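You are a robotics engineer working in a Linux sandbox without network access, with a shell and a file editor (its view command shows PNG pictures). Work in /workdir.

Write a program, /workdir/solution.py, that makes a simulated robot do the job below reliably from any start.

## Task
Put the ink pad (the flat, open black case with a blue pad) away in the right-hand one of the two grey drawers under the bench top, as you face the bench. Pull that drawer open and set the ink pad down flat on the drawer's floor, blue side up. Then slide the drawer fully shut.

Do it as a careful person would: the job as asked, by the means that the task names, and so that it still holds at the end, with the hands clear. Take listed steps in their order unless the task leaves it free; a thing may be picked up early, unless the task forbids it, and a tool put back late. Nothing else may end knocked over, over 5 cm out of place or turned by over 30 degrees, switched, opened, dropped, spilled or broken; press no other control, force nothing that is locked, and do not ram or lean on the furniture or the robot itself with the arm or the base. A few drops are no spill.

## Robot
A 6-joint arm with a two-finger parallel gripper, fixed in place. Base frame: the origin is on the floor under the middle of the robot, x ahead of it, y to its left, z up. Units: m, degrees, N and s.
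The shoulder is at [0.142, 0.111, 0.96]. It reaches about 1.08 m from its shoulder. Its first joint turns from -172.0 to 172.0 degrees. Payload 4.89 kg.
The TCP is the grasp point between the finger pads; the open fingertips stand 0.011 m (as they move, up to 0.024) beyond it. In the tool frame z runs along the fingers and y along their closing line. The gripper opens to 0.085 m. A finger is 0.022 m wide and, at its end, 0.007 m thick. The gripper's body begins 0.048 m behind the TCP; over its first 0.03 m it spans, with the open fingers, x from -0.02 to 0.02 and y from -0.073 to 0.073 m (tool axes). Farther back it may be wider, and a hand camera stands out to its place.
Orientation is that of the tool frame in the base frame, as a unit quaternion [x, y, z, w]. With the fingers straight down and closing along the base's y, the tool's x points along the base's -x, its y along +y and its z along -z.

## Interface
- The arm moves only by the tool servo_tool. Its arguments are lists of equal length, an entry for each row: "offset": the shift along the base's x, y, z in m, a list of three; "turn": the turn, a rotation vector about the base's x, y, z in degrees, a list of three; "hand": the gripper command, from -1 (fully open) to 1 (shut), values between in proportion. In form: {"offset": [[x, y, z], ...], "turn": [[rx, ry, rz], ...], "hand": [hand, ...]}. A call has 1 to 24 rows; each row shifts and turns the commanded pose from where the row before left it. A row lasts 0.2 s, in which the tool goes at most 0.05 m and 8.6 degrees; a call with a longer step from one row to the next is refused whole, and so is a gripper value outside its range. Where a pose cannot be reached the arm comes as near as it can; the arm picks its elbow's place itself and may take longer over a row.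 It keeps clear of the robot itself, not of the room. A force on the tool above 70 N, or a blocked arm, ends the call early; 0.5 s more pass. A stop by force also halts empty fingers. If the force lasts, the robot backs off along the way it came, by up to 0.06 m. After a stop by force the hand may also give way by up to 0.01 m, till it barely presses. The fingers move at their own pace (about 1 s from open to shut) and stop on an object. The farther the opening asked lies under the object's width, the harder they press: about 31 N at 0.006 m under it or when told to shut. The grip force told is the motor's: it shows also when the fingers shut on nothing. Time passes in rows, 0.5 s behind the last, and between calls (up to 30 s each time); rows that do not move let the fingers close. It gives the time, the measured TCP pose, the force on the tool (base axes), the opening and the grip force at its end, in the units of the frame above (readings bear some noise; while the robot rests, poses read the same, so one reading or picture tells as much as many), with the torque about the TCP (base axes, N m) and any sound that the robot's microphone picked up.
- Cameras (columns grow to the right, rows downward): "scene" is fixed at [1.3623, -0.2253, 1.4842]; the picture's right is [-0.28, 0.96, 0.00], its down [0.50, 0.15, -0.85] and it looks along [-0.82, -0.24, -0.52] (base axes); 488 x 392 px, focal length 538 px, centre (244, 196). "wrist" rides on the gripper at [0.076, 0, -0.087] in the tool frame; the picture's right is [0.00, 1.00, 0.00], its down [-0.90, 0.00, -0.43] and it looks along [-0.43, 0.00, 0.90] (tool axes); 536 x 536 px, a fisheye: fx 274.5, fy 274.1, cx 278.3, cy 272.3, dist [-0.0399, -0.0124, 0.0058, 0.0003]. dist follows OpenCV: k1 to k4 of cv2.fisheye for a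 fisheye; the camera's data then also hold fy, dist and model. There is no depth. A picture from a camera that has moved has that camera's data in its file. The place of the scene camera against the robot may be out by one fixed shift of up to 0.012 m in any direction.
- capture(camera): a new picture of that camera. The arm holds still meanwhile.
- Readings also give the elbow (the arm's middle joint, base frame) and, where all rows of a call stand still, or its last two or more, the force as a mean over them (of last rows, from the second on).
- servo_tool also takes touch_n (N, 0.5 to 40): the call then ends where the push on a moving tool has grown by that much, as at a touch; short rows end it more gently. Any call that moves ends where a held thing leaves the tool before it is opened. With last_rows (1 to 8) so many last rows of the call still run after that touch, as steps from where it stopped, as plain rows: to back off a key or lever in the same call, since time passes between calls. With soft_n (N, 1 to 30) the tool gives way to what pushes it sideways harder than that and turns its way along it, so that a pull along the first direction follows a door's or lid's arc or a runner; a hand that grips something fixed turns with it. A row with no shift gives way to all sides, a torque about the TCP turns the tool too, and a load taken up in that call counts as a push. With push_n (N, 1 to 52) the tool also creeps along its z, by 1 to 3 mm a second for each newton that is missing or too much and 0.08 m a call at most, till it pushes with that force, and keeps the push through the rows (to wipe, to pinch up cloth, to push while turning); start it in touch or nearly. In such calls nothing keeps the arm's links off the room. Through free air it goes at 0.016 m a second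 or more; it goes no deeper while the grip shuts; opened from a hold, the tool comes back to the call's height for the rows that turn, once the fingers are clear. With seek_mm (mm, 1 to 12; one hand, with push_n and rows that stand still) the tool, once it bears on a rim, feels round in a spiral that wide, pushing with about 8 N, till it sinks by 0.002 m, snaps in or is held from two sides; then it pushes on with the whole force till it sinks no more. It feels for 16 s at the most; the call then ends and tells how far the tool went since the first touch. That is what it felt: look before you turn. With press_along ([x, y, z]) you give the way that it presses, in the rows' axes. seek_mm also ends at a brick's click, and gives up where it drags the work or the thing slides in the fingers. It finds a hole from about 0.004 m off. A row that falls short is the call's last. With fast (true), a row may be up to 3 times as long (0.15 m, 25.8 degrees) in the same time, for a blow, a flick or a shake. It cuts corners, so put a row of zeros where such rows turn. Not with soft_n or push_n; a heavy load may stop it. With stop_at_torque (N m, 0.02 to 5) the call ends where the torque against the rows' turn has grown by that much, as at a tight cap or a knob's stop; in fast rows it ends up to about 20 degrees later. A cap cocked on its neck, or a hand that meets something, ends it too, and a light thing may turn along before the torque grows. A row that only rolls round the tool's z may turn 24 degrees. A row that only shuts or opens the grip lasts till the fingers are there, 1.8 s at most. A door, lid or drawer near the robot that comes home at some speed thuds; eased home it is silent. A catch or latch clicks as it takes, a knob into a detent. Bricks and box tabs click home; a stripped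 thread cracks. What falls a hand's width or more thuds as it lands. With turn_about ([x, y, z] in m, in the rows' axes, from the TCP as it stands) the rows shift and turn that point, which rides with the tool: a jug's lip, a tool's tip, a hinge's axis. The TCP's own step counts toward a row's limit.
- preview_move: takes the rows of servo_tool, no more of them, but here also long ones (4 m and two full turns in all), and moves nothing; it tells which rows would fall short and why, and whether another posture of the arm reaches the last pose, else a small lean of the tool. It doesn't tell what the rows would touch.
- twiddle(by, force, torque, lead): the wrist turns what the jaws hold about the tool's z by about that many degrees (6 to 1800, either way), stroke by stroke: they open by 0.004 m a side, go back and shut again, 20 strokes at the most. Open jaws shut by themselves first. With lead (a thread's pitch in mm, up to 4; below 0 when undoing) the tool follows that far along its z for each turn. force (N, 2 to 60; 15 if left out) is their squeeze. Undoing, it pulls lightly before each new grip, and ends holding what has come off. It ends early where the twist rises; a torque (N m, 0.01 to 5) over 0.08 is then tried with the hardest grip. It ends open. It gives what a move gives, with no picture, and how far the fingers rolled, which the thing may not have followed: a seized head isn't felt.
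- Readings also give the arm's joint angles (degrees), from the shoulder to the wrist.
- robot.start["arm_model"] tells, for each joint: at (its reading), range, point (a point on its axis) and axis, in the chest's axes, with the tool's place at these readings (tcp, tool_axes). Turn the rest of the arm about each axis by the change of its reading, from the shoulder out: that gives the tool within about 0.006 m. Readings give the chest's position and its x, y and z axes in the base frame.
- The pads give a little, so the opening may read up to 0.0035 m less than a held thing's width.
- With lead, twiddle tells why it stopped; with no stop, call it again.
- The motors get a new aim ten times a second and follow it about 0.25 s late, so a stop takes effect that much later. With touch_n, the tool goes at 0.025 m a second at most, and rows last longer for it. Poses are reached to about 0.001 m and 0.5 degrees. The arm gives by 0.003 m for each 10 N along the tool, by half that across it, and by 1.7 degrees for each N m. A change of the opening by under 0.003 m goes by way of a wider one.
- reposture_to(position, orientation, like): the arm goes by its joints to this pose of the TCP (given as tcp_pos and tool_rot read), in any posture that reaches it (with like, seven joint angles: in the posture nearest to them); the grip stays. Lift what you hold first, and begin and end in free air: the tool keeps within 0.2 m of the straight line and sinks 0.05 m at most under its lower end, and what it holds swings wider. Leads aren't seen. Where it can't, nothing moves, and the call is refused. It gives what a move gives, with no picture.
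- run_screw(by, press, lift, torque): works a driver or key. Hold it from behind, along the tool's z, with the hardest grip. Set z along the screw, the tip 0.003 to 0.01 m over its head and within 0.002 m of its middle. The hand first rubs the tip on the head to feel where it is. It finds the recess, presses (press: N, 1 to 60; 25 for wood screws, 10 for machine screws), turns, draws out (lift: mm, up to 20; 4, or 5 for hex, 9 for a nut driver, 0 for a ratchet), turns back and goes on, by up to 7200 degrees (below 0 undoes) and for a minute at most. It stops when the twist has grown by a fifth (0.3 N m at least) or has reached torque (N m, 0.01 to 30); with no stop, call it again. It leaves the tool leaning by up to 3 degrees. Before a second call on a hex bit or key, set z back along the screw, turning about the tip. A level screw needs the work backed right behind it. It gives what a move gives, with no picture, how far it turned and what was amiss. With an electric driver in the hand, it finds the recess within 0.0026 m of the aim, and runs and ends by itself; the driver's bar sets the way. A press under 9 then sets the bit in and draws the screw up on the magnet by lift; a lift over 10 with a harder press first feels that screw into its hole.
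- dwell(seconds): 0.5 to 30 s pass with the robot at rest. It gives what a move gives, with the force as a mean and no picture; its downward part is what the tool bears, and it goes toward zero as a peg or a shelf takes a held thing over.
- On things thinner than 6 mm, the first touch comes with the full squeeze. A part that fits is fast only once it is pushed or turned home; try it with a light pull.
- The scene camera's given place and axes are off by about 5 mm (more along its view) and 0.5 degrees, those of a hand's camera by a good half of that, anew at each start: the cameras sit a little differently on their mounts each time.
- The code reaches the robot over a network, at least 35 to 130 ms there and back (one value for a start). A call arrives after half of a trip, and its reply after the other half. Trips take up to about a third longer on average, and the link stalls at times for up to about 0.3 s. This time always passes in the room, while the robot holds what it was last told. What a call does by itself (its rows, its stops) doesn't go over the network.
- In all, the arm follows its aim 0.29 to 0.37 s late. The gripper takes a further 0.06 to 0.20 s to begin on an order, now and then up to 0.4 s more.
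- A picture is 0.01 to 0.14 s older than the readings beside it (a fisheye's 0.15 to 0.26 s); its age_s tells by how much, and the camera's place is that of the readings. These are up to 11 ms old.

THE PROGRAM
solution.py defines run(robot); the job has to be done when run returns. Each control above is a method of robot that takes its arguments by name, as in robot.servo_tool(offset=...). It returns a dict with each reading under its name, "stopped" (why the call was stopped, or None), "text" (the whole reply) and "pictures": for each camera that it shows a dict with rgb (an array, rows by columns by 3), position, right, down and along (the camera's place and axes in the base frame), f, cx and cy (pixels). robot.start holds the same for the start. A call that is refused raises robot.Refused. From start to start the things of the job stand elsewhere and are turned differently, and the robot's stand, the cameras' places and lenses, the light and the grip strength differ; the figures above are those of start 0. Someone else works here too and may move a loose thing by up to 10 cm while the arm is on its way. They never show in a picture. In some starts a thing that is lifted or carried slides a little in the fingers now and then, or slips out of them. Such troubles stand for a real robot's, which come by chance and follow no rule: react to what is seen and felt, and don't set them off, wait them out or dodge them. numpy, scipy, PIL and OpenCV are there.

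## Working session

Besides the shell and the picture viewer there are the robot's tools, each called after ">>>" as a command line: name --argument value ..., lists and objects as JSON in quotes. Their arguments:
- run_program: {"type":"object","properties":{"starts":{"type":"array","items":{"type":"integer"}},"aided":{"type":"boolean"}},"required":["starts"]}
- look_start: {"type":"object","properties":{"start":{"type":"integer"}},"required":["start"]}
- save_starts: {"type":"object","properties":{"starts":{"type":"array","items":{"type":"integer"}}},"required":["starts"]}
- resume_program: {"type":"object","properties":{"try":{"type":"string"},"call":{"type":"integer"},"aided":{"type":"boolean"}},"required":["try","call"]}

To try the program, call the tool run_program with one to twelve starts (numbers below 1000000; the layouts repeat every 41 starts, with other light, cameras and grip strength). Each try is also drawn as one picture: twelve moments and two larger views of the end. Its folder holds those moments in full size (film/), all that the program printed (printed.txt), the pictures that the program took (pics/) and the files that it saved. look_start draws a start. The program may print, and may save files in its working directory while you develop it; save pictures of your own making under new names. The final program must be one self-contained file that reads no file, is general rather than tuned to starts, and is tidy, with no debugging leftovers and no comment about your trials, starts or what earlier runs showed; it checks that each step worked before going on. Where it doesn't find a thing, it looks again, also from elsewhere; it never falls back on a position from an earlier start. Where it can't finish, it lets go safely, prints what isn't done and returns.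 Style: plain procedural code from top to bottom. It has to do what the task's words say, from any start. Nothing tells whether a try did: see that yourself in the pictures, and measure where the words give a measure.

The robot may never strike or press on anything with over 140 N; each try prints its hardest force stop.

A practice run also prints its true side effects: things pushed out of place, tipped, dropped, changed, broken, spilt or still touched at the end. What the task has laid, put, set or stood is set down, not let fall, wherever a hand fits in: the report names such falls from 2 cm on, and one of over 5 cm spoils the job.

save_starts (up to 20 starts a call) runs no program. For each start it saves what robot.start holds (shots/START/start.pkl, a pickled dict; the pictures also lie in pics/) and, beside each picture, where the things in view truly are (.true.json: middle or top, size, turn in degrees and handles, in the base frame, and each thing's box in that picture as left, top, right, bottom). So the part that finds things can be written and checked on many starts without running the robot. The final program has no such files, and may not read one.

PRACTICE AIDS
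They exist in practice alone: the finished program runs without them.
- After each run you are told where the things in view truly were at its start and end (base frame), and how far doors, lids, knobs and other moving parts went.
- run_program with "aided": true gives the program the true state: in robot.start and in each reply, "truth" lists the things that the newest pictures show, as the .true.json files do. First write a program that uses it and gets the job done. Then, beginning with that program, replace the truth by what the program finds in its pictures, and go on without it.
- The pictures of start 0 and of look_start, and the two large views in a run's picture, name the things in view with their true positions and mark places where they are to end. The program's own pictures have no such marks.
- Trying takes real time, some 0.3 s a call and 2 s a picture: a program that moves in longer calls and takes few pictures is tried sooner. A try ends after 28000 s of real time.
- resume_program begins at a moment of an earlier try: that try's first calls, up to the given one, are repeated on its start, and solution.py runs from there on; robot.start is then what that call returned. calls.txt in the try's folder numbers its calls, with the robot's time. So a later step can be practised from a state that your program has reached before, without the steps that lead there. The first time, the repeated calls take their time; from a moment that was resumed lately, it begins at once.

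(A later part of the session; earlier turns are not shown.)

```bash
cd /workdir && ls && wc -l src/*.py && python3 dev/sum.py 018
```

```text
dev
pics
runs
shots
solution.py
src
start0
   50 src/a_head.py
   67 src/b_cam.py
  180 src/c_see.py
  170 src/d_arm.py
  483 src/e_main.py
  950 total
018_start8 w0.0094 h z0.8646 w0.0759 :thud LEFT@31 carry:False none none none none none none none none none none |  blue [ 0.7865 -0.0664  0.661 ] lid [-0.91 -0.42] tilt 180
018_start20 w0.0096 h h z0.8647 w0.0759 down0.6716/w0.0759 carry:True w0.0095 |  blue [ 0.452 -0.522  0.661] lid [1. 0.] tilt 0
018_start23 w0.0096 h z0.8654 w0.076 down0.6725/w0.076 carry:True w0.0095 |  blue [0.8152 0.0032 0.661 ] lid [-0.71 -0.71] tilt 0
018_start27 w0.0094 DRAG0.14 h h z0.8645 w0.0758 down0.6713/w0.0758 carry:True w0.0096 |  blue [0.8482 0.0422 0.661 ] lid [-0.71 -0.71] tilt 0
018_start33 w0.0097 h h z0.8647 w0.0758 down0.6814/w0.0719 carry:True w0.0095 |  blue [ 0.318 -0.529  0.661] lid [ 0. -1.] tilt 0
018_start36 w0.0095 h z0.8647 w0.076 LEFT@29 LEFT@30 carry:False h z0.8650 w0.0761 down0.6717/w0.0761 carry:True w0.0096 |  blue [0.7762 0.0422 0.661 ] lid [-0.71 -0.71] tilt 0
018_start41 w0.0099 DRAG0.15 h h z0.8645 w0.0762 down0.6711/w0.0762 carry:True w0.0098 |  blue [ 0.578 -0.532  0.661] lid [-1.  0.] tilt 0
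018_start42 w0.0096 DRAG0.05 h h z0.8651 w0.0761 LEFT@44 carry:False h z0.8647 w0.0761 down0.6715/w0.0761 carry:True w0.0094 |  blue [ 0.553 -0.519  0.661] lid [1. 0.] tilt 0
018_start59 w0.0097 DRAG0.08 h h z0.8645 w0.0759 down0.6712/w0.0759 carry:True w0.0098 |  blue [ 0.502  -0.5736  0.661 ] lid [1.   0.02] tilt 0
018_start63 w0.0095 DRAG0.07 h h z0.8649 w0.0762 down0.6714/w0.0762 carry:True w0.0097 shut_drawer:thud |  blue [ 0.549 -0.522  0.661] lid [1. 0.] tilt 0
018_start75 w0.0095 h z0.8645 w0.0759 down0.6816/w0.0728 carry:True w0.0097 |  blue [ 0.7732 -0.1688  0.661 ] lid [-0.71 -0.71] tilt 0
018_start81 w0.0098 DRAG0.09 h DRAG0.10 h h z0.8647 w0.0759 down0.6721/w0.0759 carry:True w0.0096 shut_drawer:thud |  blue [ 0.553 -0.533  0.661] lid [1. 0.] tilt 0
```

```bash
cd /workdir && cat src/a_head.py src/b_cam.py src/c_see.py
```

```text
"""Put the ink pad away in the right-hand bench drawer and shut the drawer."""
from types import SimpleNamespace

import cv2
import numpy as np
from scipy import ndimage
from scipy.spatial.transform import Rotation

UP = np.array([0.0, 0.0, 1.0])

# The robot (m, s). HAND_OUTLINE bounds the knuckles, camera, plug and wrist, in tool axes.
ROW_TIME = 0.2
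FULL_OPENING = 0.085
FINGER_HALF_WIDTH, FINGER_THICKNESS, OPEN_TIP, SHUT_TIP = 0.011, 0.007, 0.011, 0.024
HAND_OUTLINE = np.array([[x, s * y, z] for s in (1, -1) for x, y, z in (
    (0.02, 0.073, -0.048), (-0.02, 0.073, -0.048), (0.1, 0.025, -0.075), (-0.06, 0.03, -0.06),
    (0.045, 0.045, -0.2), (-0.045, 0.045, -0.2))])

# The bench and its drawers (m). FREE_DEPTH is the clear strip of the top along its front edge.
BENCH_Z, FREE_DEPTH = 0.85, 0.27
HANDLE_LENGTH, HANDLE_STANDOFF, HANDLE_TO_EDGE = 0.14, 0.036, 0.012
HANDLE_TO_INSIDE, HANDLE_TO_FLOOR = 0.062, 0.077
DRAWER_WIDTH, INSIDE_WIDTH, PULL = 0.46, 0.44, 0.32

# The ink pad (m). Its two halves lie side by side, joined along their long sides.
BLUE_LENGTH, BLUE_WIDTH, BLUE_HEIGHT = 0.102, 0.063, 0.0145
CASE_LENGTH, HALF_WIDTH, HALF_SPACING = 0.11, 0.07, 0.074
LID_FLOOR, HINGE_BULGE = 0.004, 0.004


class Unfinished(Exception):
    """A step could not be done."""


def unit(v):
    return np.asarray(v, float) / np.linalg.norm(v)


def level(v):
    """The horizontal part of a vector."""
    return np.array([v[0], v[1], 0.0])


def at_height(p, z):
    return np.array([p[0], p[1], z])


def about_z(degrees):
    return Rotation.from_euler("z", degrees, degrees=True).as_matrix()


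# ---------------------------------------------------------------- cameras

def camera_axes(pic):
    return np.array([pic["right"], pic["down"], pic["along"]], float)


def fisheye_gain(pic, angle):
    k = pic["dist"]
    a = angle ** 2
    return 1 + a * (k[0] + a * (k[1] + a * (k[2] + a * k[3])))


def project(pic, points):
    """Pixels of points in the base frame."""
    q = (np.asarray(points, float) - pic["position"]) @ camera_axes(pic).T
    if "dist" in pic:
        r = np.hypot(q[..., 0], q[..., 1]) + 1e-12
        angle = np.minimum(np.arctan2(r, q[..., 2]), 1.6)
        scale = angle * fisheye_gain(pic, angle) / r
    else:
        scale = 1 / np.maximum(q[..., 2], 1e-3)
    return np.stack([pic["cx"] + pic["f"] * scale * q[..., 0],
                     pic["cy"] + pic.get("fy", pic["f"]) * scale * q[..., 1]], -1)


def rays(pic, pixels):
    """Lines of sight of pixels, in the base frame."""
    pixels = np.asarray(pixels, float)
    x = (pixels[..., 0] - pic["cx"]) / pic["f"]
    y = (pixels[..., 1] - pic["cy"]) / pic.get("fy", pic["f"])
    z = np.ones_like(x)
    if "dist" in pic:
        r = np.hypot(x, y) + 1e-9
        angle = r
        for _ in range(10):
            angle = r / fisheye_gain(pic, angle)
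        z = r / np.tan(angle)
    v = np.stack([x, y, z], -1)
    return v / np.linalg.norm(v, axis=-1, keepdims=True) @ camera_axes(pic)


def onto_level(pic, pixels, z):
    """Where the lines of sight of pixels meet the level plane at height z."""
    v = rays(pic, pixels)
    return pic["position"] + v * ((z - pic["position"][2]) / np.minimum(v[..., 2:], -1e-3))


def in_view(pic, points):
    uv = project(pic, points)
    rows, cols = pic["rgb"].shape[:2]
    inside = (uv > 1).all(-1) & (uv[..., 0] < cols - 2) & (uv[..., 1] < rows - 2)
    if "dist" in pic:
        inside &= np.hypot(uv[..., 0] - pic["cx"], uv[..., 1] - pic["cy"]) < 0.98 * pic["f"]
    return inside


def colours(pic, points):
    """The picture's colours at a two-dimensional array of points."""
    uv = project(pic, points).astype(np.float32)
    return cv2.remap(pic["rgb"].astype(np.float32), uv[..., 0], uv[..., 1], cv2.INTER_LINEAR)


def lattice(origin, u, us, v, vs):
    """Points origin + a u + b v, with a row for each b and a column for each a."""
    return origin + np.asarray(us)[None, :, None] * u + np.asarray(vs)[:, None, None] * v


# ---------------------------------------------------------------- seeing the ink pad

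def blueness(rgb):
    rgb = rgb.astype(np.float32)
    return (rgb[..., 2] - 0.6 * rgb[..., 0] - 0.4 * rgb[..., 1]) / (rgb[..., 2] + rgb[..., 0] + 20)


def blue_outlines(pic):
    """Outlines of the deep blue patches in a picture, the largest first."""
    blue = cv2.GaussianBlur(blueness(pic["rgb"]), (0, 0), 0.8)
    mask = cv2.morphologyEx((blue > 0.22).astype(np.uint8), cv2.MORPH_OPEN, np.ones((3, 3)))
    found, _ = cv2.findContours(mask, cv2.RETR_EXTERNAL, cv2.CHAIN_APPROX_NONE)
    found = sorted((c for c in found if cv2.contourArea(c) > 60), key=cv2.contourArea, reverse=True)
    return [c[:, 0].astype(float) for c in found]


def blue_area(pic):
    """The size of the largest blue patch, in pixels."""
    return max((cv2.contourArea(c.astype(np.float32)) for c in blue_outlines(pic)), default=0.0)


def lid_contrast(pic, centre, side, support_z):
    """How much darker than its surroundings the rim of a lid on this side of the base would be."""
    along = np.cross(side, UP)
    middle = at_height(centre + HALF_SPACING * side, support_z + 0.007)
    steps = np.linspace(-0.8, 0.8, 15)
    across = np.arange(-0.006, 0.0161, 0.001)
    scores = []
    for out, reach, run in ((side, HALF_WIDTH / 2, along * CASE_LENGTH / 2),
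                            (along, CASE_LENGTH / 2, side * HALF_WIDTH / 2),
                            (-along, CASE_LENGTH / 2, side * HALF_WIDTH / 2)):
        grey = colours(pic, lattice(middle + reach * out, out, across, run, steps)).mean(-1)
        rim, outside = grey[:, :11].min(1), np.median(grey[:, 14:], axis=1)
        scores.append((outside - rim) / (outside + 5))
    return float(np.mean(np.clip(scores, 0, 0.6)))


def find_pad(pic, support_z, allowed=lambda centre: True):
    """The ink pad lying on a level support: the middle of its blue patch and the way to its lid."""
    best = None
    for outline in blue_outlines(pic):
        flat = onto_level(pic, outline, support_z + BLUE_HEIGHT)
        corners = cv2.boxPoints(cv2.minAreaRect(flat[:, :2].astype(np.float32))).astype(float)
        short, long = sorted((corners[1] - corners[0], corners[2] - corners[1]), key=np.linalg.norm)
        centre = at_height(corners.mean(0), support_z + BLUE_HEIGHT)
        pixel = np.linalg.norm(centre - pic["position"]) / pic["f"]
        length, width = np.linalg.norm(long), np.linalg.norm(short)
        misfit = max(abs(length + pixel - BLUE_LENGTH), abs(width + pixel - BLUE_WIDTH))
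        if misfit > 0.012 + 3 * pixel or not allowed(centre):
            continue
        if cv2.contourArea(flat[:, :2].astype(np.float32)) < 0.65 * length * width:
            continue
        side = unit(level(short))
        contrasts = [lid_contrast(pic, centre, s, support_z) for s in (side, -side)]
        score = max(contrasts) - 10 * misfit
        if max(contrasts) > 0.15 and (best is None or score > best.score):
            lid = side if contrasts[0] > contrasts[1] else -side
            best = SimpleNamespace(centre=centre, lid=lid, support=support_z, score=score)
    return best


# ---------------------------------------------------------------- seeing the bench

def find_front_edge(pic, near):
    """The edge of the bench top that faces the robot: a point on it and its outward normal."""
    cell = 0.004
    span = np.arange(-0.6, 0.6, cell)
    points = lattice(at_height(near, BENCH_Z), np.array([1.0, 0, 0]), span, np.array([0, 1.0, 0]), span)
    seen = in_view(pic, points)
    rgb = cv2.GaussianBlur(colours(pic, points), (0, 0), 0.8)
    red, warmth = rgb[..., 0], (rgb[..., 0] - rgb[..., 2]) / (rgb[..., 0] + rgb[..., 2] + 1)
    around = seen & (np.hypot(*np.meshgrid(span, span)) < 0.16) & (warmth > 0.02)
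    if around.sum() < 300:
        return None
    wood = seen & (red > 0.68 * np.median(red[around])) & (warmth < np.median(warmth[around]) + 0.1)
    wood &= (warmth > 0.4 * np.median(warmth[around])) | (red > np.median(red[around]))
    labels, _ = ndimage.label(ndimage.binary_opening(wood, iterations=2))
    if not labels[around].any():
        return None
    top = ndimage.binary_fill_holes(labels == np.bincount(labels[around & (labels > 0)]).argmax())
    border = top & ~ndimage.binary_erosion(top) & ndimage.binary_erosion(seen, iterations=3)
    slope_y, slope_x = np.gradient(ndimage.gaussian_filter(top.astype(float), 3))
    spots = points[border][:, :2]
    outward = -np.stack([slope_x[border], slope_y[border]], -1)
    outward /= np.linalg.norm(outward, axis=1, keepdims=True) + 1e-12
    best = np.zeros(len(spots), bool)
    for angle in np.radians(np.arange(0, 360, 0.5)):
        normal = np.array([np.cos(angle), np.sin(angle)])
        offsets = spots @ normal
        facing = (outward @ normal > 0.9) & (offsets < -0.15) & (abs(offsets - near[:2] @ normal) < 0.45)
        ordered = np.sort(offsets[facing])
        counts = np.searchsorted(ordered, ordered + 2 * cell) - np.arange(len(ordered))
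        if len(ordered) and counts.max() > best.sum():
            low = ordered[counts.argmax()]
            best = facing & (offsets >= low) & (offsets <= low + 2 * cell)
    if best.sum() * cell < 0.25:
        return None
    middle = spots[best].mean(0)
    normal = level(np.linalg.svd(spots[best] - middle, full_matrices=False)[2][1])
    normal *= -np.sign(normal[:2] @ middle)
    point = at_height(near, BENCH_Z) + normal * ((middle - near[:2]) @ normal[:2])
    return point, normal


def find_bars(pic, origin, out, sideways, heights):
    """Bright level bars of a handle's length on a dark ground, looked for in an upright plane."""
    right = np.cross(UP, out)
    cell = 0.002
    us, vs = np.arange(*sideways, cell), np.arange(*heights, cell / 2)
    points = lattice(origin, right, us, UP, vs)
    rgb = colours(pic, points)
    grey = np.log(rgb.mean(-1) + 10)
    ground = np.maximum(np.roll(grey, 13, 0), np.roll(grey, -13, 0))
    ridge = ndimage.maximum_filter1d(ndimage.uniform_filter1d(grey, 5, 0) - ground, 5, 0)
    ridge *= in_view(pic, points)
    steady = ndimage.percentile_filter(ridge, 25, size=(1, int(0.85 * HANDLE_LENGTH / cell)))
    beyond = ndimage.uniform_filter1d(np.maximum(ridge, 0), 20, 1)
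    reach = int((HANDLE_LENGTH / 2 + 0.04) / cell)
    score = steady - np.maximum(np.roll(beyond, reach, 1), np.roll(beyond, -reach, 1))
    score[:25], score[-25:], score[:, :reach], score[:, -reach:] = 0, 0, 0, 0
    bars = []
    while score.max() > 0.12:
        row, col = np.unravel_index(score.argmax(), score.shape)
        score[max(row - 40, 0):row + 40, max(col - reach * 2, 0):col + reach * 2] = 0
        profile = np.median(grey[row - 20:row + 21, col - 22:col + 23], axis=1)
        dark = max(profile[:5].mean(), profile[-5:].mean())
        lit = np.flatnonzero(profile > dark + 0.3 * (profile.max() - dark))
        middle = row - 20 + (lit[0] + lit[-1]) / 2
        line = grey[int(middle) - 3:int(middle) + 4, col - reach:col + reach + 1].max(0)
        ends = np.flatnonzero(line > dark + 0.4 * (np.median(line[reach - 20:reach + 20]) - dark))
        length = (ends[-1] - ends[0]) * cell
        around = np.log(rgb[[row - 22, row - 16, row + 16, row + 22], col - reach:col + reach] + 10).reshape(-1, 3)
        spread = np.percentile(abs(around - np.median(around, axis=0)).max(-1), 75)
        if 0.7 < length / HANDLE_LENGTH < 1.4 and spread < 0.2:
            u = us[col - reach] + cell * (ends[0] + ends[-1]) / 2
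            bars.append(origin + u * right + (vs[0] + middle * cell / 2) * UP)
    return bars


def front_goes_on(pic, handle, out, side):
    """Whether another drawer front adjoins this handle's drawer, on its right (1) or left (-1)."""
    face = handle - HANDLE_STANDOFF * out
    way = side * np.cross(UP, out)
    heights = np.linspace(-0.05, 0.02, 8)
    own = colours(pic, lattice(face, way, DRAWER_WIDTH / 2 - np.linspace(0.04, 0.08, 8), UP, heights))
    beside = colours(pic, lattice(face, way, DRAWER_WIDTH / 2 + np.linspace(0.04, 0.11, 8), UP, heights))
    tint = np.median(own.reshape(-1, 3), axis=0)
    return np.median(abs(np.log((beside + 10) / (tint + 10))).max(-1)) < 0.15


def crossing(sightings):
    """The point nearest to some lines of sight, each given by a camera's place and a point on it."""
    matrix, vector = np.zeros((3, 3)), np.zeros(3)
    for eye, point in sightings:
        way = unit(point - eye)
        across = (np.eye(3) - np.outer(way, way)) / np.linalg.norm(point - eye) ** 2
        matrix += across
        vector += across @ eye
    return np.linalg.solve(matrix, vector)


def camera_error(pic, tcp, axes, width):
    """How far the hand camera sits from its given place (its own axes), going by the open fingers."""
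    tip = np.linspace([0.7 * FINGER_HALF_WIDTH, 1, OPEN_TIP], [-0.7 * FINGER_HALF_WIDTH, 1, OPEN_TIP], 8)
    side = np.linspace([-FINGER_HALF_WIDTH, 1, OPEN_TIP - 0.004], [-FINGER_HALF_WIDTH, 1, OPEN_TIP - 0.024], 8)
    edges = np.vstack([np.vstack([tip, side]) * [1, s * width / 2, 1] for s in (1, -1)])
    outward = np.tile(np.repeat([[0, 0, 0.001], [-0.001, 0, 0]], 8, axis=0), (2, 1))
    inner, outer = (tcp + (edges + s * outward) @ axes.T for s in (-1.5, 1.5))
    best = np.zeros(3)
    for step, count in ((0.001, 10), (0.00025, 4)):
        span = step * np.arange(-count, count + 1)
        shifts = best + np.stack(np.meshgrid(span, span, span), -1).reshape(-1, 3)
        moved = (shifts @ camera_axes(pic))[:, None]
        light, dark = (np.log(colours(pic, p - moved).mean(-1) + 10) for p in (outer, inner))
        contrast = np.clip(light - dark, -0.3, 1.0).reshape(len(shifts), 4, 8).mean(-1)
        k = contrast.sum(-1).argmax()
        best = shifts[k]
    return best if contrast[k].min() > 0.12 else None
```

```bash
cd /workdir && cat src/d_arm.py
```

```text
# ---------------------------------------------------------------- the arm

def arm_model(start):
    """The arm's six joints in the base frame, with limits that keep a margin."""
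    model = start["arm_model"]
    axes, chest = np.array(start["chest axes"]), np.array(start["chest position"])
    real = np.linalg.norm(model["axis"], axis=1) > 0.5
    ranges = np.array(model["range"])[real]
    return SimpleNamespace(
        real=real, at=np.array(model["at"])[real],
        low=ranges[:, 0] + [4, 4, 12, 4, 4, 4], high=ranges[:, 1] - 4,
        points=np.array(model["point"])[real] @ axes + chest,
        axes=np.array([unit(a) for a in np.array(model["axis"])[real] @ axes]),
        tcp=np.array(model["tcp"]) @ axes + chest, tool=(np.array(model["tool_axes"]) @ axes).T)


def forward(arm, joints):
    """The tool's place and axes, and each joint's place and axis."""
    turns = Rotation.from_rotvec(arm.axes * np.radians(joints - arm.at)[:, None]).as_matrix()
    rot, shift, points, axes = np.eye(3), np.zeros(3), [], []
    for point, axis, turn in zip(arm.points, arm.axes, turns):
        points.append(rot @ point + shift)
        axes.append(rot @ axis)
        shift = shift + rot @ (point - turn @ point)
        rot = rot @ turn
    return rot @ arm.tcp + shift, rot @ arm.tool, np.array(points), np.array(axes)


def inverse(arm, joints, p, rot):
    """Joint angles near the given ones that reach a pose, or None."""
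    for _ in range(25):
        q, have, points, axes = forward(arm, joints)
        error = np.r_[p - q, 0.3 * Rotation.from_matrix(rot @ have.T).as_rotvec()]
        if np.linalg.norm(error) < 5e-4:
            return joints
        jac = np.vstack([np.cross(axes, q - points).T, 0.3 * axes.T])
        step = np.degrees(jac.T @ np.linalg.solve(jac @ jac.T + 1e-4 * np.eye(6), error))
        joints = np.clip(joints + step * min(1, 15 / abs(step).max()), arm.low, arm.high)
    return None


def plan_line(arm, joints, p, rot):
    """The turn (degrees) and the last joint angles of a straight move to a pose, or None."""
    p0, rot0 = forward(arm, joints)[:2]
    short = Rotation.from_matrix(rot @ rot0.T).as_rotvec(degrees=True)
    angle = np.linalg.norm(short)
    turns = [short]
    if angle > 5 and abs(short[2]) > 0.85 * angle:
        turns.append(short * (1 - 360 / angle))
    for turn in turns:
        count = int(max(np.linalg.norm(p - p0) / 0.06, np.linalg.norm(turn) / 15)) + 1
        q = joints
        for s in np.arange(1, count + 1) / count:
            q = inverse(arm, q, p0 + s * (p - p0), Rotation.from_rotvec(s * turn, degrees=True).as_matrix() @ rot0)
            if q is None:
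                break
        else:
            return turn, q
    return None


def joints_now(job):
    return np.array(job.now["joint angles"])[job.arm.real]


def place_now(job):
    return np.array(job.now["tcp_pos"])


def axes_now(job):
    return Rotation.from_quat(job.now["tool_rot"]).as_matrix()


def plan(job, poses):
    """The joint angles after straight moves through these poses, or None if the arm can't follow."""
    joints = joints_now(job)
    for p, rot in poses:
        line = plan_line(job.arm, joints, p, rot)
        if line is None:
            return None
        joints = line[1]
    return joints


def tool_frame(x, toward=None, lean=0.0):
    """Tool axes with the fingers leaning from straight down by some degrees toward a level direction."""
    z = -UP if toward is None else toward * np.sin(np.radians(lean)) - UP * np.cos(np.radians(lean))
    x = unit(x - z * (x @ z))
    return np.column_stack([x, np.cross(z, x), z])


def send(job, offsets, turns, **options):
    """Runs rows in as many calls as it takes; tells whether they ran to their end."""
    for k in range(0, len(offsets), 24):
        rows = np.asarray(offsets[k:k + 24], float).tolist()
        job.now = job.robot.servo_tool(offset=rows, turn=np.asarray(turns[k:k + 24], float).tolist(),
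                                       hand=[job.hand] * len(rows), **options)
        if job.now["stopped"]:
            return False
    return True


def move(job, p, rot=None, speed=0.2, rest=2, **options):
    """Moves the tool straight to a pose, easing in and out; tells whether nothing stopped it."""
    shift = p - place_now(job)
    turn = np.zeros(3)
    if rot is not None:
        line = plan_line(job.arm, joints_now(job), p, rot)
        short = Rotation.from_matrix(rot @ axes_now(job).T).as_rotvec(degrees=True)
        turn = short if line is None or np.linalg.norm(line[0]) < 180 else line[0]
    rows = max(np.linalg.norm(shift) / (ROW_TIME * speed), np.linalg.norm(turn) / 8)
    count = int(rows) + 3
    shares = np.minimum(1, np.minimum(np.arange(1, count + 1), np.arange(count, 0, -1)) / 2)
    shares = np.r_[shares / shares.sum(), np.zeros(rest)][:, None]
    return send(job, shares * shift, shares * turn, **options)


def lost_hold(job):
    """Whether the last move ended because a held thing left the fingers."""
    return "left the tool" in (job.now["stopped"] or "")


def go(job, p, rot=None, speed=0.2, must_arrive=True):
    """A move through free air."""
    for _ in range(3):
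        ended = move(job, p, rot, speed)
        if not ended and not lost_hold(job):
            raise Unfinished("the hand met something on its way")
        if ended and (np.linalg.norm(place_now(job) - p) < 0.01 or not must_arrive):
            return
    raise Unfinished("the arm can't reach a place that it needs")


def go_round(job, p, rot, free_line):
    """A move through free air that swings out along a free line if the robot's own stand is in the way."""
    here, axes = place_now(job), axes_now(job)
    away = free_line * np.sign((p - job.arm.points[0]) @ free_line)
    turn = Rotation.from_matrix(rot @ axes.T).as_rotvec(degrees=True).tolist()
    for swing in (0.0, 0.12, 0.2):
        offsets = np.array([swing * away, p - here, -swing * away]).tolist()
        verdict = job.robot.preview_move(offset=offsets, turn=[[0, 0, 0], turn, [0, 0, 0]], hand=[job.hand] * 3)
        if "would fall short" not in verdict:
            if swing:
                go(job, here + swing * away, axes)
                go(job, p + swing * away, rot)
            break
    go(job, p, rot)


def feel(job, shift, force, step=0.003):
    """Moves slowly until the tool touches something; tells whether it did."""
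    count = int(np.linalg.norm(shift) / step) + 1
    return not send(job, [shift / count] * count, np.zeros((count, 3)), touch_n=force)


def set_opening(job, width, **options):
    job.hand = float(np.clip(1 - 2 * width / FULL_OPENING, -1, 1))
    send(job, np.zeros((4, 3)), np.zeros((4, 3)), **options)


def look(job, camera="wrist"):
    """A new picture. The hand camera's place is corrected by where it sees the open fingers."""
    pic = dict(job.robot.capture(camera=camera)["pictures"][camera])
    if camera == "wrist":
        if job.camera_shift is None and job.hand == -1:
            job.camera_shift = camera_error(pic, place_now(job), axes_now(job), job.now["width"])
        if job.camera_shift is not None:
            pic["position"] = pic["position"] + job.camera_shift @ camera_axes(pic)
    return pic
```

```bash
cd /workdir && cat src/e_main.py
```

```text
# ---------------------------------------------------------------- the drawer

def outward(job, p):
    """The level direction from the arm's foot to a point."""
    return unit(level(p - job.arm.points[0]))


def overviews(job):
    """Pictures of the room: from the fixed camera, then also from the hand turned to several sides."""
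    yield look(job, "scene")
    for angle in (-20, -55, -90, -40, 10, 50, 90):
        way = about_z(angle) @ [1, 0, 0]
        go(job, at_height(job.arm.points[0] + 0.55 * way, BENCH_Z + 0.3), tool_frame(-way, way, 15), must_arrive=False)
        yield look(job, "scene")
        yield look(job)


def find_bench(job):
    """The ink pad's rough place, and the point and outward normal of the bench edge before it."""
    for pic in overviews(job):
        pad = find_pad(pic, BENCH_Z)
        edge = pad and find_front_edge(pic, pad.centre)
        if edge:
            return (pad.centre, *edge)
    raise Unfinished("the ink pad wasn't seen on the bench")


def look_from(job, p, rot):
    """A picture from a pose, or None if the arm can't get there."""
    if plan(job, [(p, rot)]) is None:
        return None
    go(job, p, rot, must_arrive=False)
    return look(job)


def find_handle(job, front, out, is_wanted):
    """The middle of a handle near a point of the drawer fronts, from a high and a low view."""
    right = np.cross(UP, out)
    for aside, back in ((0, 0), (-0.15, 0.03), (0.15, -0.03), (-0.3, 0), (0.3, 0)):
        spot = at_height(front + aside * right + back * out, BENCH_Z)
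        high = look_from(job, spot + 0.2 * out + 0.15 * UP, tool_frame(out, -out, 22))
        if high is None:
            continue
        for bar in find_bars(high, spot + 0.02 * out, out, (-0.9, 0.7), (-0.27, -0.02)):
            if not is_wanted(high, bar):
                continue
            low = look_from(job, at_height(bar + 0.2 * out, BENCH_Z - 0.03), tool_frame(out, -out, 50))
            for again in find_bars(low, bar, out, (-0.25, 0.25), (-0.1, 0.1)) if low else []:
                handle = crossing([(high["position"], bar), (low["position"], again)])
                apart = np.linalg.norm(np.cross(handle - again, unit(again - low["position"])))
                if apart < 0.008 and abs((handle - bar) @ out) < 0.09:
                    return handle
    raise Unfinished("the drawer's handle wasn't seen")


def choose_handle_hold(job, handle, out):
    """Tool axes that hold the bar between an upper and a lower finger for the whole pull."""
    right = np.cross(UP, out)
    for lean in (70, 60, 50):
        for x in (right, -right):
            rot = tool_frame(x, -out, lean)
            ready = handle - 0.09 * rot[:, 2]
            if plan(job, [(p, rot) for p in (ready, handle, ready + PULL * out)]) is not None:
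                return rot
    raise Unfinished("the arm can't reach the drawer's handle")


def grip_handle(job, handle, rot):
    """Tells whether the fingers came to hold the bar; if not they are drawn back."""
    ready = handle - 0.07 * rot[:, 2]
    set_opening(job, 0.045)
    go_round(job, ready, rot, rot[:, 0])
    if move(job, handle - 0.008 * rot[:, 2], rot, speed=0.03, touch_n=8):
        set_opening(job, 0, soft_n=8)
        if holds_handle(job):
            return True
    release_handle(job)
    return False


def holds_handle(job):
    return 0.006 < job.now["width"] < 0.016


def release_handle(job):
    set_opening(job, 0.045)
    go(job, place_now(job) - 0.06 * axes_now(job)[:, 2], speed=0.1)
    set_opening(job, FULL_OPENING)


def over_handle(drawer):
    """A pose with the hand upright and clear above the open drawer's handle."""
    return at_height(drawer.handle + drawer.travel * drawer.out, BENCH_Z + 0.08), tool_frame(drawer.rot[:, 0])


def open_drawer(job, edge, out):
    """Finds the right-hand drawer and pulls it out."""
    def right_hand(pic, bar):
        return front_goes_on(pic, bar, out, -1) and not front_goes_on(pic, bar, out, 1)

    for _ in range(3):
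        handle = find_handle(job, edge, out, right_hand)
        rot = choose_handle_hold(job, handle, out)
        if grip_handle(job, handle, rot):
            break
    else:
        raise Unfinished("the fingers didn't get hold of the drawer's handle")
    home = place_now(job)
    drawer = SimpleNamespace(handle=handle, out=out, right=np.cross(UP, out), rot=rot, home=home,
                             floor=handle[2] - HANDLE_TO_FLOOR, travel=0.0)
    for _ in range(3):
        move(job, place_now(job) + (PULL - drawer.travel) * out, speed=0.1, soft_n=8)
        if holds_handle(job):
            drawer.travel = (place_now(job) - home) @ out
            if drawer.travel > PULL - 0.03:
                drawer.out = unit(level(place_now(job) - home))
                drawer.right = np.cross(UP, drawer.out)
                release_handle(job)
                go_round(job, *over_handle(drawer), drawer.right)
                return drawer
        else:
            release_handle(job)
            regrip_handle(job, drawer)
    raise Unfinished("the drawer didn't come out far enough")


def regrip_handle(job, drawer):
    """Looks how far out the drawer stands, and takes its handle."""
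    def in_line(_, bar):
        return abs((bar - drawer.handle) @ drawer.right) < 0.1

    for share in (1, 0.5, 0):
        try:
            handle = find_handle(job, drawer.handle + share * drawer.travel * drawer.out, drawer.out, in_line)
        except Unfinished:
            continue
        drawer.travel = (handle - drawer.handle) @ drawer.out
        if grip_handle(job, drawer.handle + drawer.travel * drawer.out, drawer.rot):
            return
    raise Unfinished("the fingers didn't get hold of the drawer's handle again")


def shut_drawer(job, drawer):
    """Slides the drawer in by its handle and eases it home against its stop."""
    go(job, *over_handle(drawer))
    if not grip_handle(job, drawer.handle + drawer.travel * drawer.out, drawer.rot):
        regrip_handle(job, drawer)
    for _ in range(3):
        left = (place_now(job) - drawer.home) @ drawer.out
        move(job, place_now(job) - max(left - 0.012, 0) * drawer.out, speed=0.1, soft_n=8)
        met = feel(job, -0.023 * drawer.out, 12, step=0.001)
        drawer.travel = (place_now(job) - drawer.home) @ drawer.out
        held = holds_handle(job)
        release_handle(job)
        if met and held and drawer.travel < 0.006:
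            go(job, place_now(job) + 0.08 * drawer.out + 0.05 * UP)
            return
        regrip_handle(job, drawer)
    raise Unfinished("the drawer didn't go fully in")


# ---------------------------------------------------------------- the ink pad

def depth(drawer, points):
    """How far points lie behind the bench's front edge."""
    return (drawer.handle - points) @ drawer.out - HANDLE_TO_EDGE


def over_opening(drawer, points, margin=0.0):
    """Whether all points lie over the part of the drawer's floor that is drawn out."""
    length = drawer.travel + HANDLE_TO_EDGE - HANDLE_TO_INSIDE
    return bool(np.all(abs(depth(drawer, points) + length / 2) < length / 2 - margin)
                and np.all(abs((points - drawer.handle) @ drawer.right) < INSIDE_WIDTH / 2 - margin))


def opening_middle(drawer):
    return at_height(drawer.handle + (drawer.travel - HANDLE_TO_EDGE - HANDLE_TO_INSIDE) / 2 * drawer.out, drawer.floor)


def robot_side(job, drawer):
    """The way along the bench from the drawer toward the robot."""
    return drawer.right * np.sign((job.arm.points[0] - drawer.handle) @ drawer.right)


def case_middle(pad):
    return pad.centre + HALF_SPACING / 2 * pad.lid


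def see_pad(pic, drawer):
    """The ink pad in a picture, flat and blue side up on the bench or in the drawer, or None."""
    found = (find_pad(pic, BENCH_Z, lambda p: -0.04 < depth(drawer, p) < 0.45),
             find_pad(pic, drawer.floor, lambda p: over_opening(drawer, p) or over_opening(drawer, p + 0.1 * drawer.out)))
    return max(filter(None, found), key=lambda pad: pad.score, default=None)


def rise(job, height=BENCH_Z + 0.08):
    if place_now(job)[2] < height - 0.005:
        back = 0.01 * outward(job, place_now(job)) * (place_now(job)[2] > BENCH_Z)
        go(job, at_height(place_now(job) - back, height))


def look_at(job, drawer, spot):
    """Looks for the ink pad from over a spot."""
    way = outward(job, spot)
    reach = min((spot - job.arm.points[0]) @ way - 0.1, 0.86)
    rise(job)
    go(job, at_height(job.arm.points[0] + reach * way, BENCH_Z + 0.15), tool_frame(-way, way, 10), must_arrive=False)
    return see_pad(look(job), drawer)


def search_pad(job, drawer, guess):
    """Looks for the ink pad where it should be, then in the drawer and along the bench."""
    bench = [drawer.handle - 0.14 * drawer.out + s * drawer.right for s in (0.1, 0.35, -0.15)]
    for spot in [guess, opening_middle(drawer)] + bench:
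        pad = look_at(job, drawer, spot)
        if pad is None:
            afar = see_pad(look(job, "scene"), drawer)
            pad = afar and look_at(job, drawer, afar.centre)
        if pad:
            return pad
    raise Unfinished("the ink pad wasn't seen lying blue side up on the bench or in the drawer")


def hand_fits(drawer, p, rot, support):
    """Whether the hand at this pose keeps off what stands round the support."""
    points = p + HAND_OUTLINE @ rot.T
    if support < BENCH_Z:
        return over_opening(drawer, points, 0.008)
    return depth(drawer, points).max() < FREE_DEPTH and points[:, 2].min() > support + 0.02


def way_down(p, rot):
    """The poses on the way to a pose from above the bench: high, hovering and there."""
    hover = p + 0.045 * UP
    return [(at_height(hover, max(hover[2], BENCH_Z + 0.08)), rot), (hover, rot), (p, rot)]


def grip_place(pad, rot):
    """The TCP with the open fingers astride the base, one of them just touching the lid's floor."""
    tip = OPEN_TIP * abs(rot[2, 2]) + FINGER_HALF_WIDTH * abs(rot[2, 0])
    return at_height(pad.centre + HINGE_BULGE / 2 * pad.lid, pad.support + LID_FLOOR + tip)


def choose_grip(job, drawer, pad, most_lean):
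    """The most upright tool axes that can grip the base across its width, or None."""
    along = np.cross(pad.lid, UP)
    along *= np.sign(along @ outward(job, pad.centre))
    for lean in range(0, most_lean + 1, 4):
        for x in (-along, along):
            rot = tool_frame(x, along, lean)
            p = grip_place(pad, rot)
            if hand_fits(drawer, p, rot, pad.support) and plan(job, way_down(p, rot)) is not None:
                return rot
    return None


def hover(job, drawer, pad, p, rot):
    """Brings the open hand over a pose and gives the pad as seen from there, unless it has been moved."""
    for pose in way_down(p, rot)[:2]:
        if np.linalg.norm(pose[0] - place_now(job)) > 0.01:
            go(job, *pose)
    seen = see_pad(look(job), drawer)
    if seen and np.linalg.norm(seen.centre - pad.centre) < 0.015 and seen.lid @ pad.lid > 0.99:
        return seen
    return None


def choose_shift(job, drawer, pad):
    """A shift of the pad, over the bench or the drawer's floor, to where an upright hand can grip it."""
    if pad.support < BENCH_Z:
        return level(opening_middle(drawer) - case_middle(pad))
    lid = pad.centre + HALF_SPACING * pad.lid
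    ahead = min(depth(drawer, case_middle(pad)) - 0.075, depth(drawer, lid) - 0.05)
    for aside in np.arange(0, 0.3, 0.025):
        shift = ahead * drawer.out + aside * robot_side(job, drawer)
        farther = pad.centre + shift + 0.02 * outward(job, pad.centre + shift)
        if choose_grip(job, drawer, SimpleNamespace(centre=farther, lid=pad.lid, support=BENCH_Z), 0) is not None:
            break
    return shift


def choose_fingertip(job, drawer, pad, shift):
    """A pose with the shut fingertips on the lid's floor from which the arm can make the shift, or None."""
    way = outward(job, pad.centre)
    along = np.cross(pad.lid, UP)
    spots = [pad.centre + (HALF_SPACING + a) * pad.lid + b * along for a in (-0.015, 0.015) for b in (-0.03, 0, 0.03)]
    if pad.support == BENCH_Z:
        spots = [spot for spot in spots if depth(drawer, spot) > 0.02]
    tips = np.array([[a * FINGER_HALF_WIDTH, b * FINGER_THICKNESS, SHUT_TIP] for a in (1, -1) for b in (1, -1)])
    for lean in (0, 8, 16, 24, 32, 40, 48):
        for spot in sorted(spots, key=lambda s: -s @ shift)[:3]:
            for spin in (0, 45, -45, 90, -90, 150, -150):
                rot = tool_frame(-way, way, lean) @ about_z(spin)
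                corners = tips @ rot.T
                p = at_height(spot - corners.mean(0), pad.support + LID_FLOOR - corners[:, 2].min())
                if not all(hand_fits(drawer, q, rot, pad.support) for q in (p, p + shift)):
                    continue
                if plan(job, way_down(p + 0.005 * way, rot) + [(p + shift, rot)]) is not None:
                    return p, rot
    return None


def slide_pad(job, drawer, pad):
    """Slides the pad to a handier place with the shut fingertips in its lid; gives its likely place, or None."""
    shift = choose_shift(job, drawer, pad)
    pose = choose_fingertip(job, drawer, pad, shift)
    if pose is None:
        return None
    seen = hover(job, drawer, pad, *pose)
    if seen is None:
        return pad.centre
    p = pose[0] + seen.centre - pad.centre
    set_opening(job, 0)
    go(job, p + 0.02 * UP, pose[1])
    on_lid = feel(job, -0.028 * UP, 3) and abs(place_now(job)[2] - p[2]) < 0.006
    if on_lid:
        move(job, place_now(job) + shift, speed=0.05, rest=0, push_n=4, press_along=[0, 0, -1])
    leave_pad(job)
    return pad.centre + shift * on_lid


def holds_pad(job):
    return job.hand > 0 and abs(job.now["width"] - HALF_WIDTH) < 0.011


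def leave_pad(job):
    """Opens the hand and lifts it off the pad; fingers that have lost it lift first, so as not to brush it."""
    if holds_pad(job):
        set_opening(job, FULL_OPENING)
    go(job, place_now(job) + 0.04 * UP, speed=0.1)
    if job.hand > 0:
        set_opening(job, FULL_OPENING)


def grip_pad(job, drawer, pad, rot):
    """Grips the base across its width; gives the pad as it is held, or None with the hand open above it."""
    seen = hover(job, drawer, pad, grip_place(pad, rot), rot)
    if seen is None:
        return None
    rot = about_z(np.degrees(np.cross(pad.lid, seen.lid)[2])) @ rot
    p = grip_place(seen, rot)
    for _ in range(3):
        go(job, p + 0.02 * UP, rot, speed=0.1)
        if np.linalg.norm(level(place_now(job) - p)) < 0.0012:
            break
    if feel(job, -0.03 * UP, 2) and abs(place_now(job)[2] - p[2]) < 0.006:
        move(job, place_now(job) + 0.002 * UP, rest=0)
        set_opening(job, 0)
        pic = look(job)
        held = see_pad(pic, drawer)
        if holds_pad(job) and held and np.linalg.norm(held.centre - seen.centre) < 0.012:
            seen.area, seen.width = blue_area(pic), job.now["width"]
            return seen
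    leave_pad(job)
    return None


def has_slid(job, pad):
    """Whether the held pad has shifted in the fingers since the last look at it."""
    before, pad.area = pad.area, blue_area(look(job))
    return abs(job.now["width"] - pad.width) > 0.002 or abs(pad.area - before) > 0.045 * before


def choose_route(job, drawer, pad):
    """Poses low over the bench, poses squared up over the drawer, and the TCP's height with the pad on its floor."""
    start, rot = place_now(job), axes_now(job)
    lifted = start + 0.018 * UP
    resting = drawer.floor + start[2] - pad.support
    side = robot_side(job, drawer)
    middle = at_height(opening_middle(drawer), lifted[2])
    for aside in np.arange(np.clip((case_middle(pad) - middle) @ side, -0.07, 0.11), 0.3, 0.03):
        for lid in sorted((side, -side), key=lambda way: -way @ pad.lid):
            angle = np.degrees(np.arctan2(np.cross(pad.lid, lid)[2], pad.lid @ lid))
            square = about_z(angle) @ rot
            hand = HAND_OUTLINE @ square.T @ drawer.out
            centred = middle - (HALF_SPACING - HINGE_BULGE) / 2 * lid
            end = centred + min(aside, 0.07) * side - (hand.max() + hand.min()) / 2 * drawer.out
            if pad.support < BENCH_Z:
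                over_bench, over_drawer = [], [(lifted, rot), (end, square)]
            else:
                brink = centred + aside * side + (depth(drawer, middle) - 0.07) * drawer.out
                legs = int(max(np.linalg.norm(brink - lifted) / 0.12, abs(angle) / 50)) + 1
                over_bench = [(lifted + s * (brink - lifted), about_z(s * angle) @ rot) for s in np.linspace(0, 1, legs + 1)]
                over_drawer = [(end, square), (at_height(end, resting + 0.025), square)]
            if plan(job, over_bench + over_drawer) is not None:
                return over_bench, over_drawer, resting
    raise Unfinished("no way was found to carry the ink pad to the drawer")


def still_held(job):
    """Whether the pad is still in the fingers; if not, the hand is taken clear and opened."""
    if holds_pad(job) and not lost_hold(job):
        return True
    print("The ink pad slipped out of the fingers.")
    leave_pad(job)
    return False


def carry_to(job, p, rot, speed):
    """Moves the held pad; tells whether it is still held."""
    if not move(job, p, rot, speed, rest=0) and not lost_hold(job):
        raise Unfinished("the ink pad met something on its way")
    return still_held(job)


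def set_down(job, height):
    """Lowers the held pad until it rests, and lets go; tells whether it was held till then."""
    met = feel(job, (height - 0.015 - place_now(job)[2]) * UP, 3, step=0.004)
    if not still_held(job):
        return False
    if not met:
        raise Unfinished("nothing was felt under the ink pad")
    leave_pad(job)
    return True


def carry_pad(job, drawer, pad):
    """Takes the held pad into the drawer, or back onto the bench if it slides there; tells if it was set down inside."""
    over_bench, over_drawer, resting = choose_route(job, drawer, pad)
    start_z = place_now(job)[2]
    for p, rot in over_bench:
        if not carry_to(job, p, rot, 0.15):
            return False
        if has_slid(job, pad):
            print("The ink pad slid in the fingers and is set down for a new grip.")
            set_down(job, start_z)
            return False
    return all(carry_to(job, p, rot, 0.22) for p, rot in over_drawer) and set_down(job, resting)


def stow_pad(job, drawer, guess):
    """Brings the ink pad onto the drawer's floor and sees it lie there; tells whether the hand set it down."""
    laid, slides = False, 0
    for _ in range(16):
        pad = search_pad(job, drawer, guess)
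        inside = pad.support < BENCH_Z
        if inside and laid:
            return True
        guess, laid = pad.centre, False
        rot = choose_grip(job, drawer, pad, 8 if slides < 2 else 24)
        if rot is None:
            guess = slide_pad(job, drawer, pad)
            slides += 1
            if guess is None and inside:
                return False
            if guess is None:
                raise Unfinished("the ink pad lies out of the arm's reach")
            continue
        pad = grip_pad(job, drawer, pad, rot)
        if pad:
            laid = carry_pad(job, drawer, pad)
            guess = place_now(job)
    raise Unfinished("the ink pad couldn't be gripped and carried")


# ---------------------------------------------------------------- the job

def let_go(job):
    """Lowers what the hand holds onto what lies below it, opens the hand and draws it back."""
    if holds_pad(job):
        feel(job, -0.25 * UP, 3, step=0.005)
    set_opening(job, job.now["width"] + 0.035)
    feel(job, -0.08 * axes_now(job)[:, 2], 15, step=0.005)


def run(robot):
    job = SimpleNamespace(robot=robot, arm=arm_model(robot.start), now=robot.start, hand=-1.0,
                          camera_shift=None)
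    undone = ["open the drawer", "set the ink pad down in it", "shut the drawer"]
    try:
        pad_place, edge, out = find_bench(job)
        drawer = open_drawer(job, edge, out)
        undone.pop(0)
        if not stow_pad(job, drawer, pad_place):
            print("Not done: setting the ink pad down by hand; it lies flat where it fell in the drawer.")
        undone.pop(0)
        shut_drawer(job, drawer)
        print("The ink pad lies in the right-hand drawer, and the drawer is shut.")
    except (Unfinished, robot.Refused) as trouble:
        let_go(job)
        print(f"Not done: {', '.join(undone)} ({trouble}).")
```

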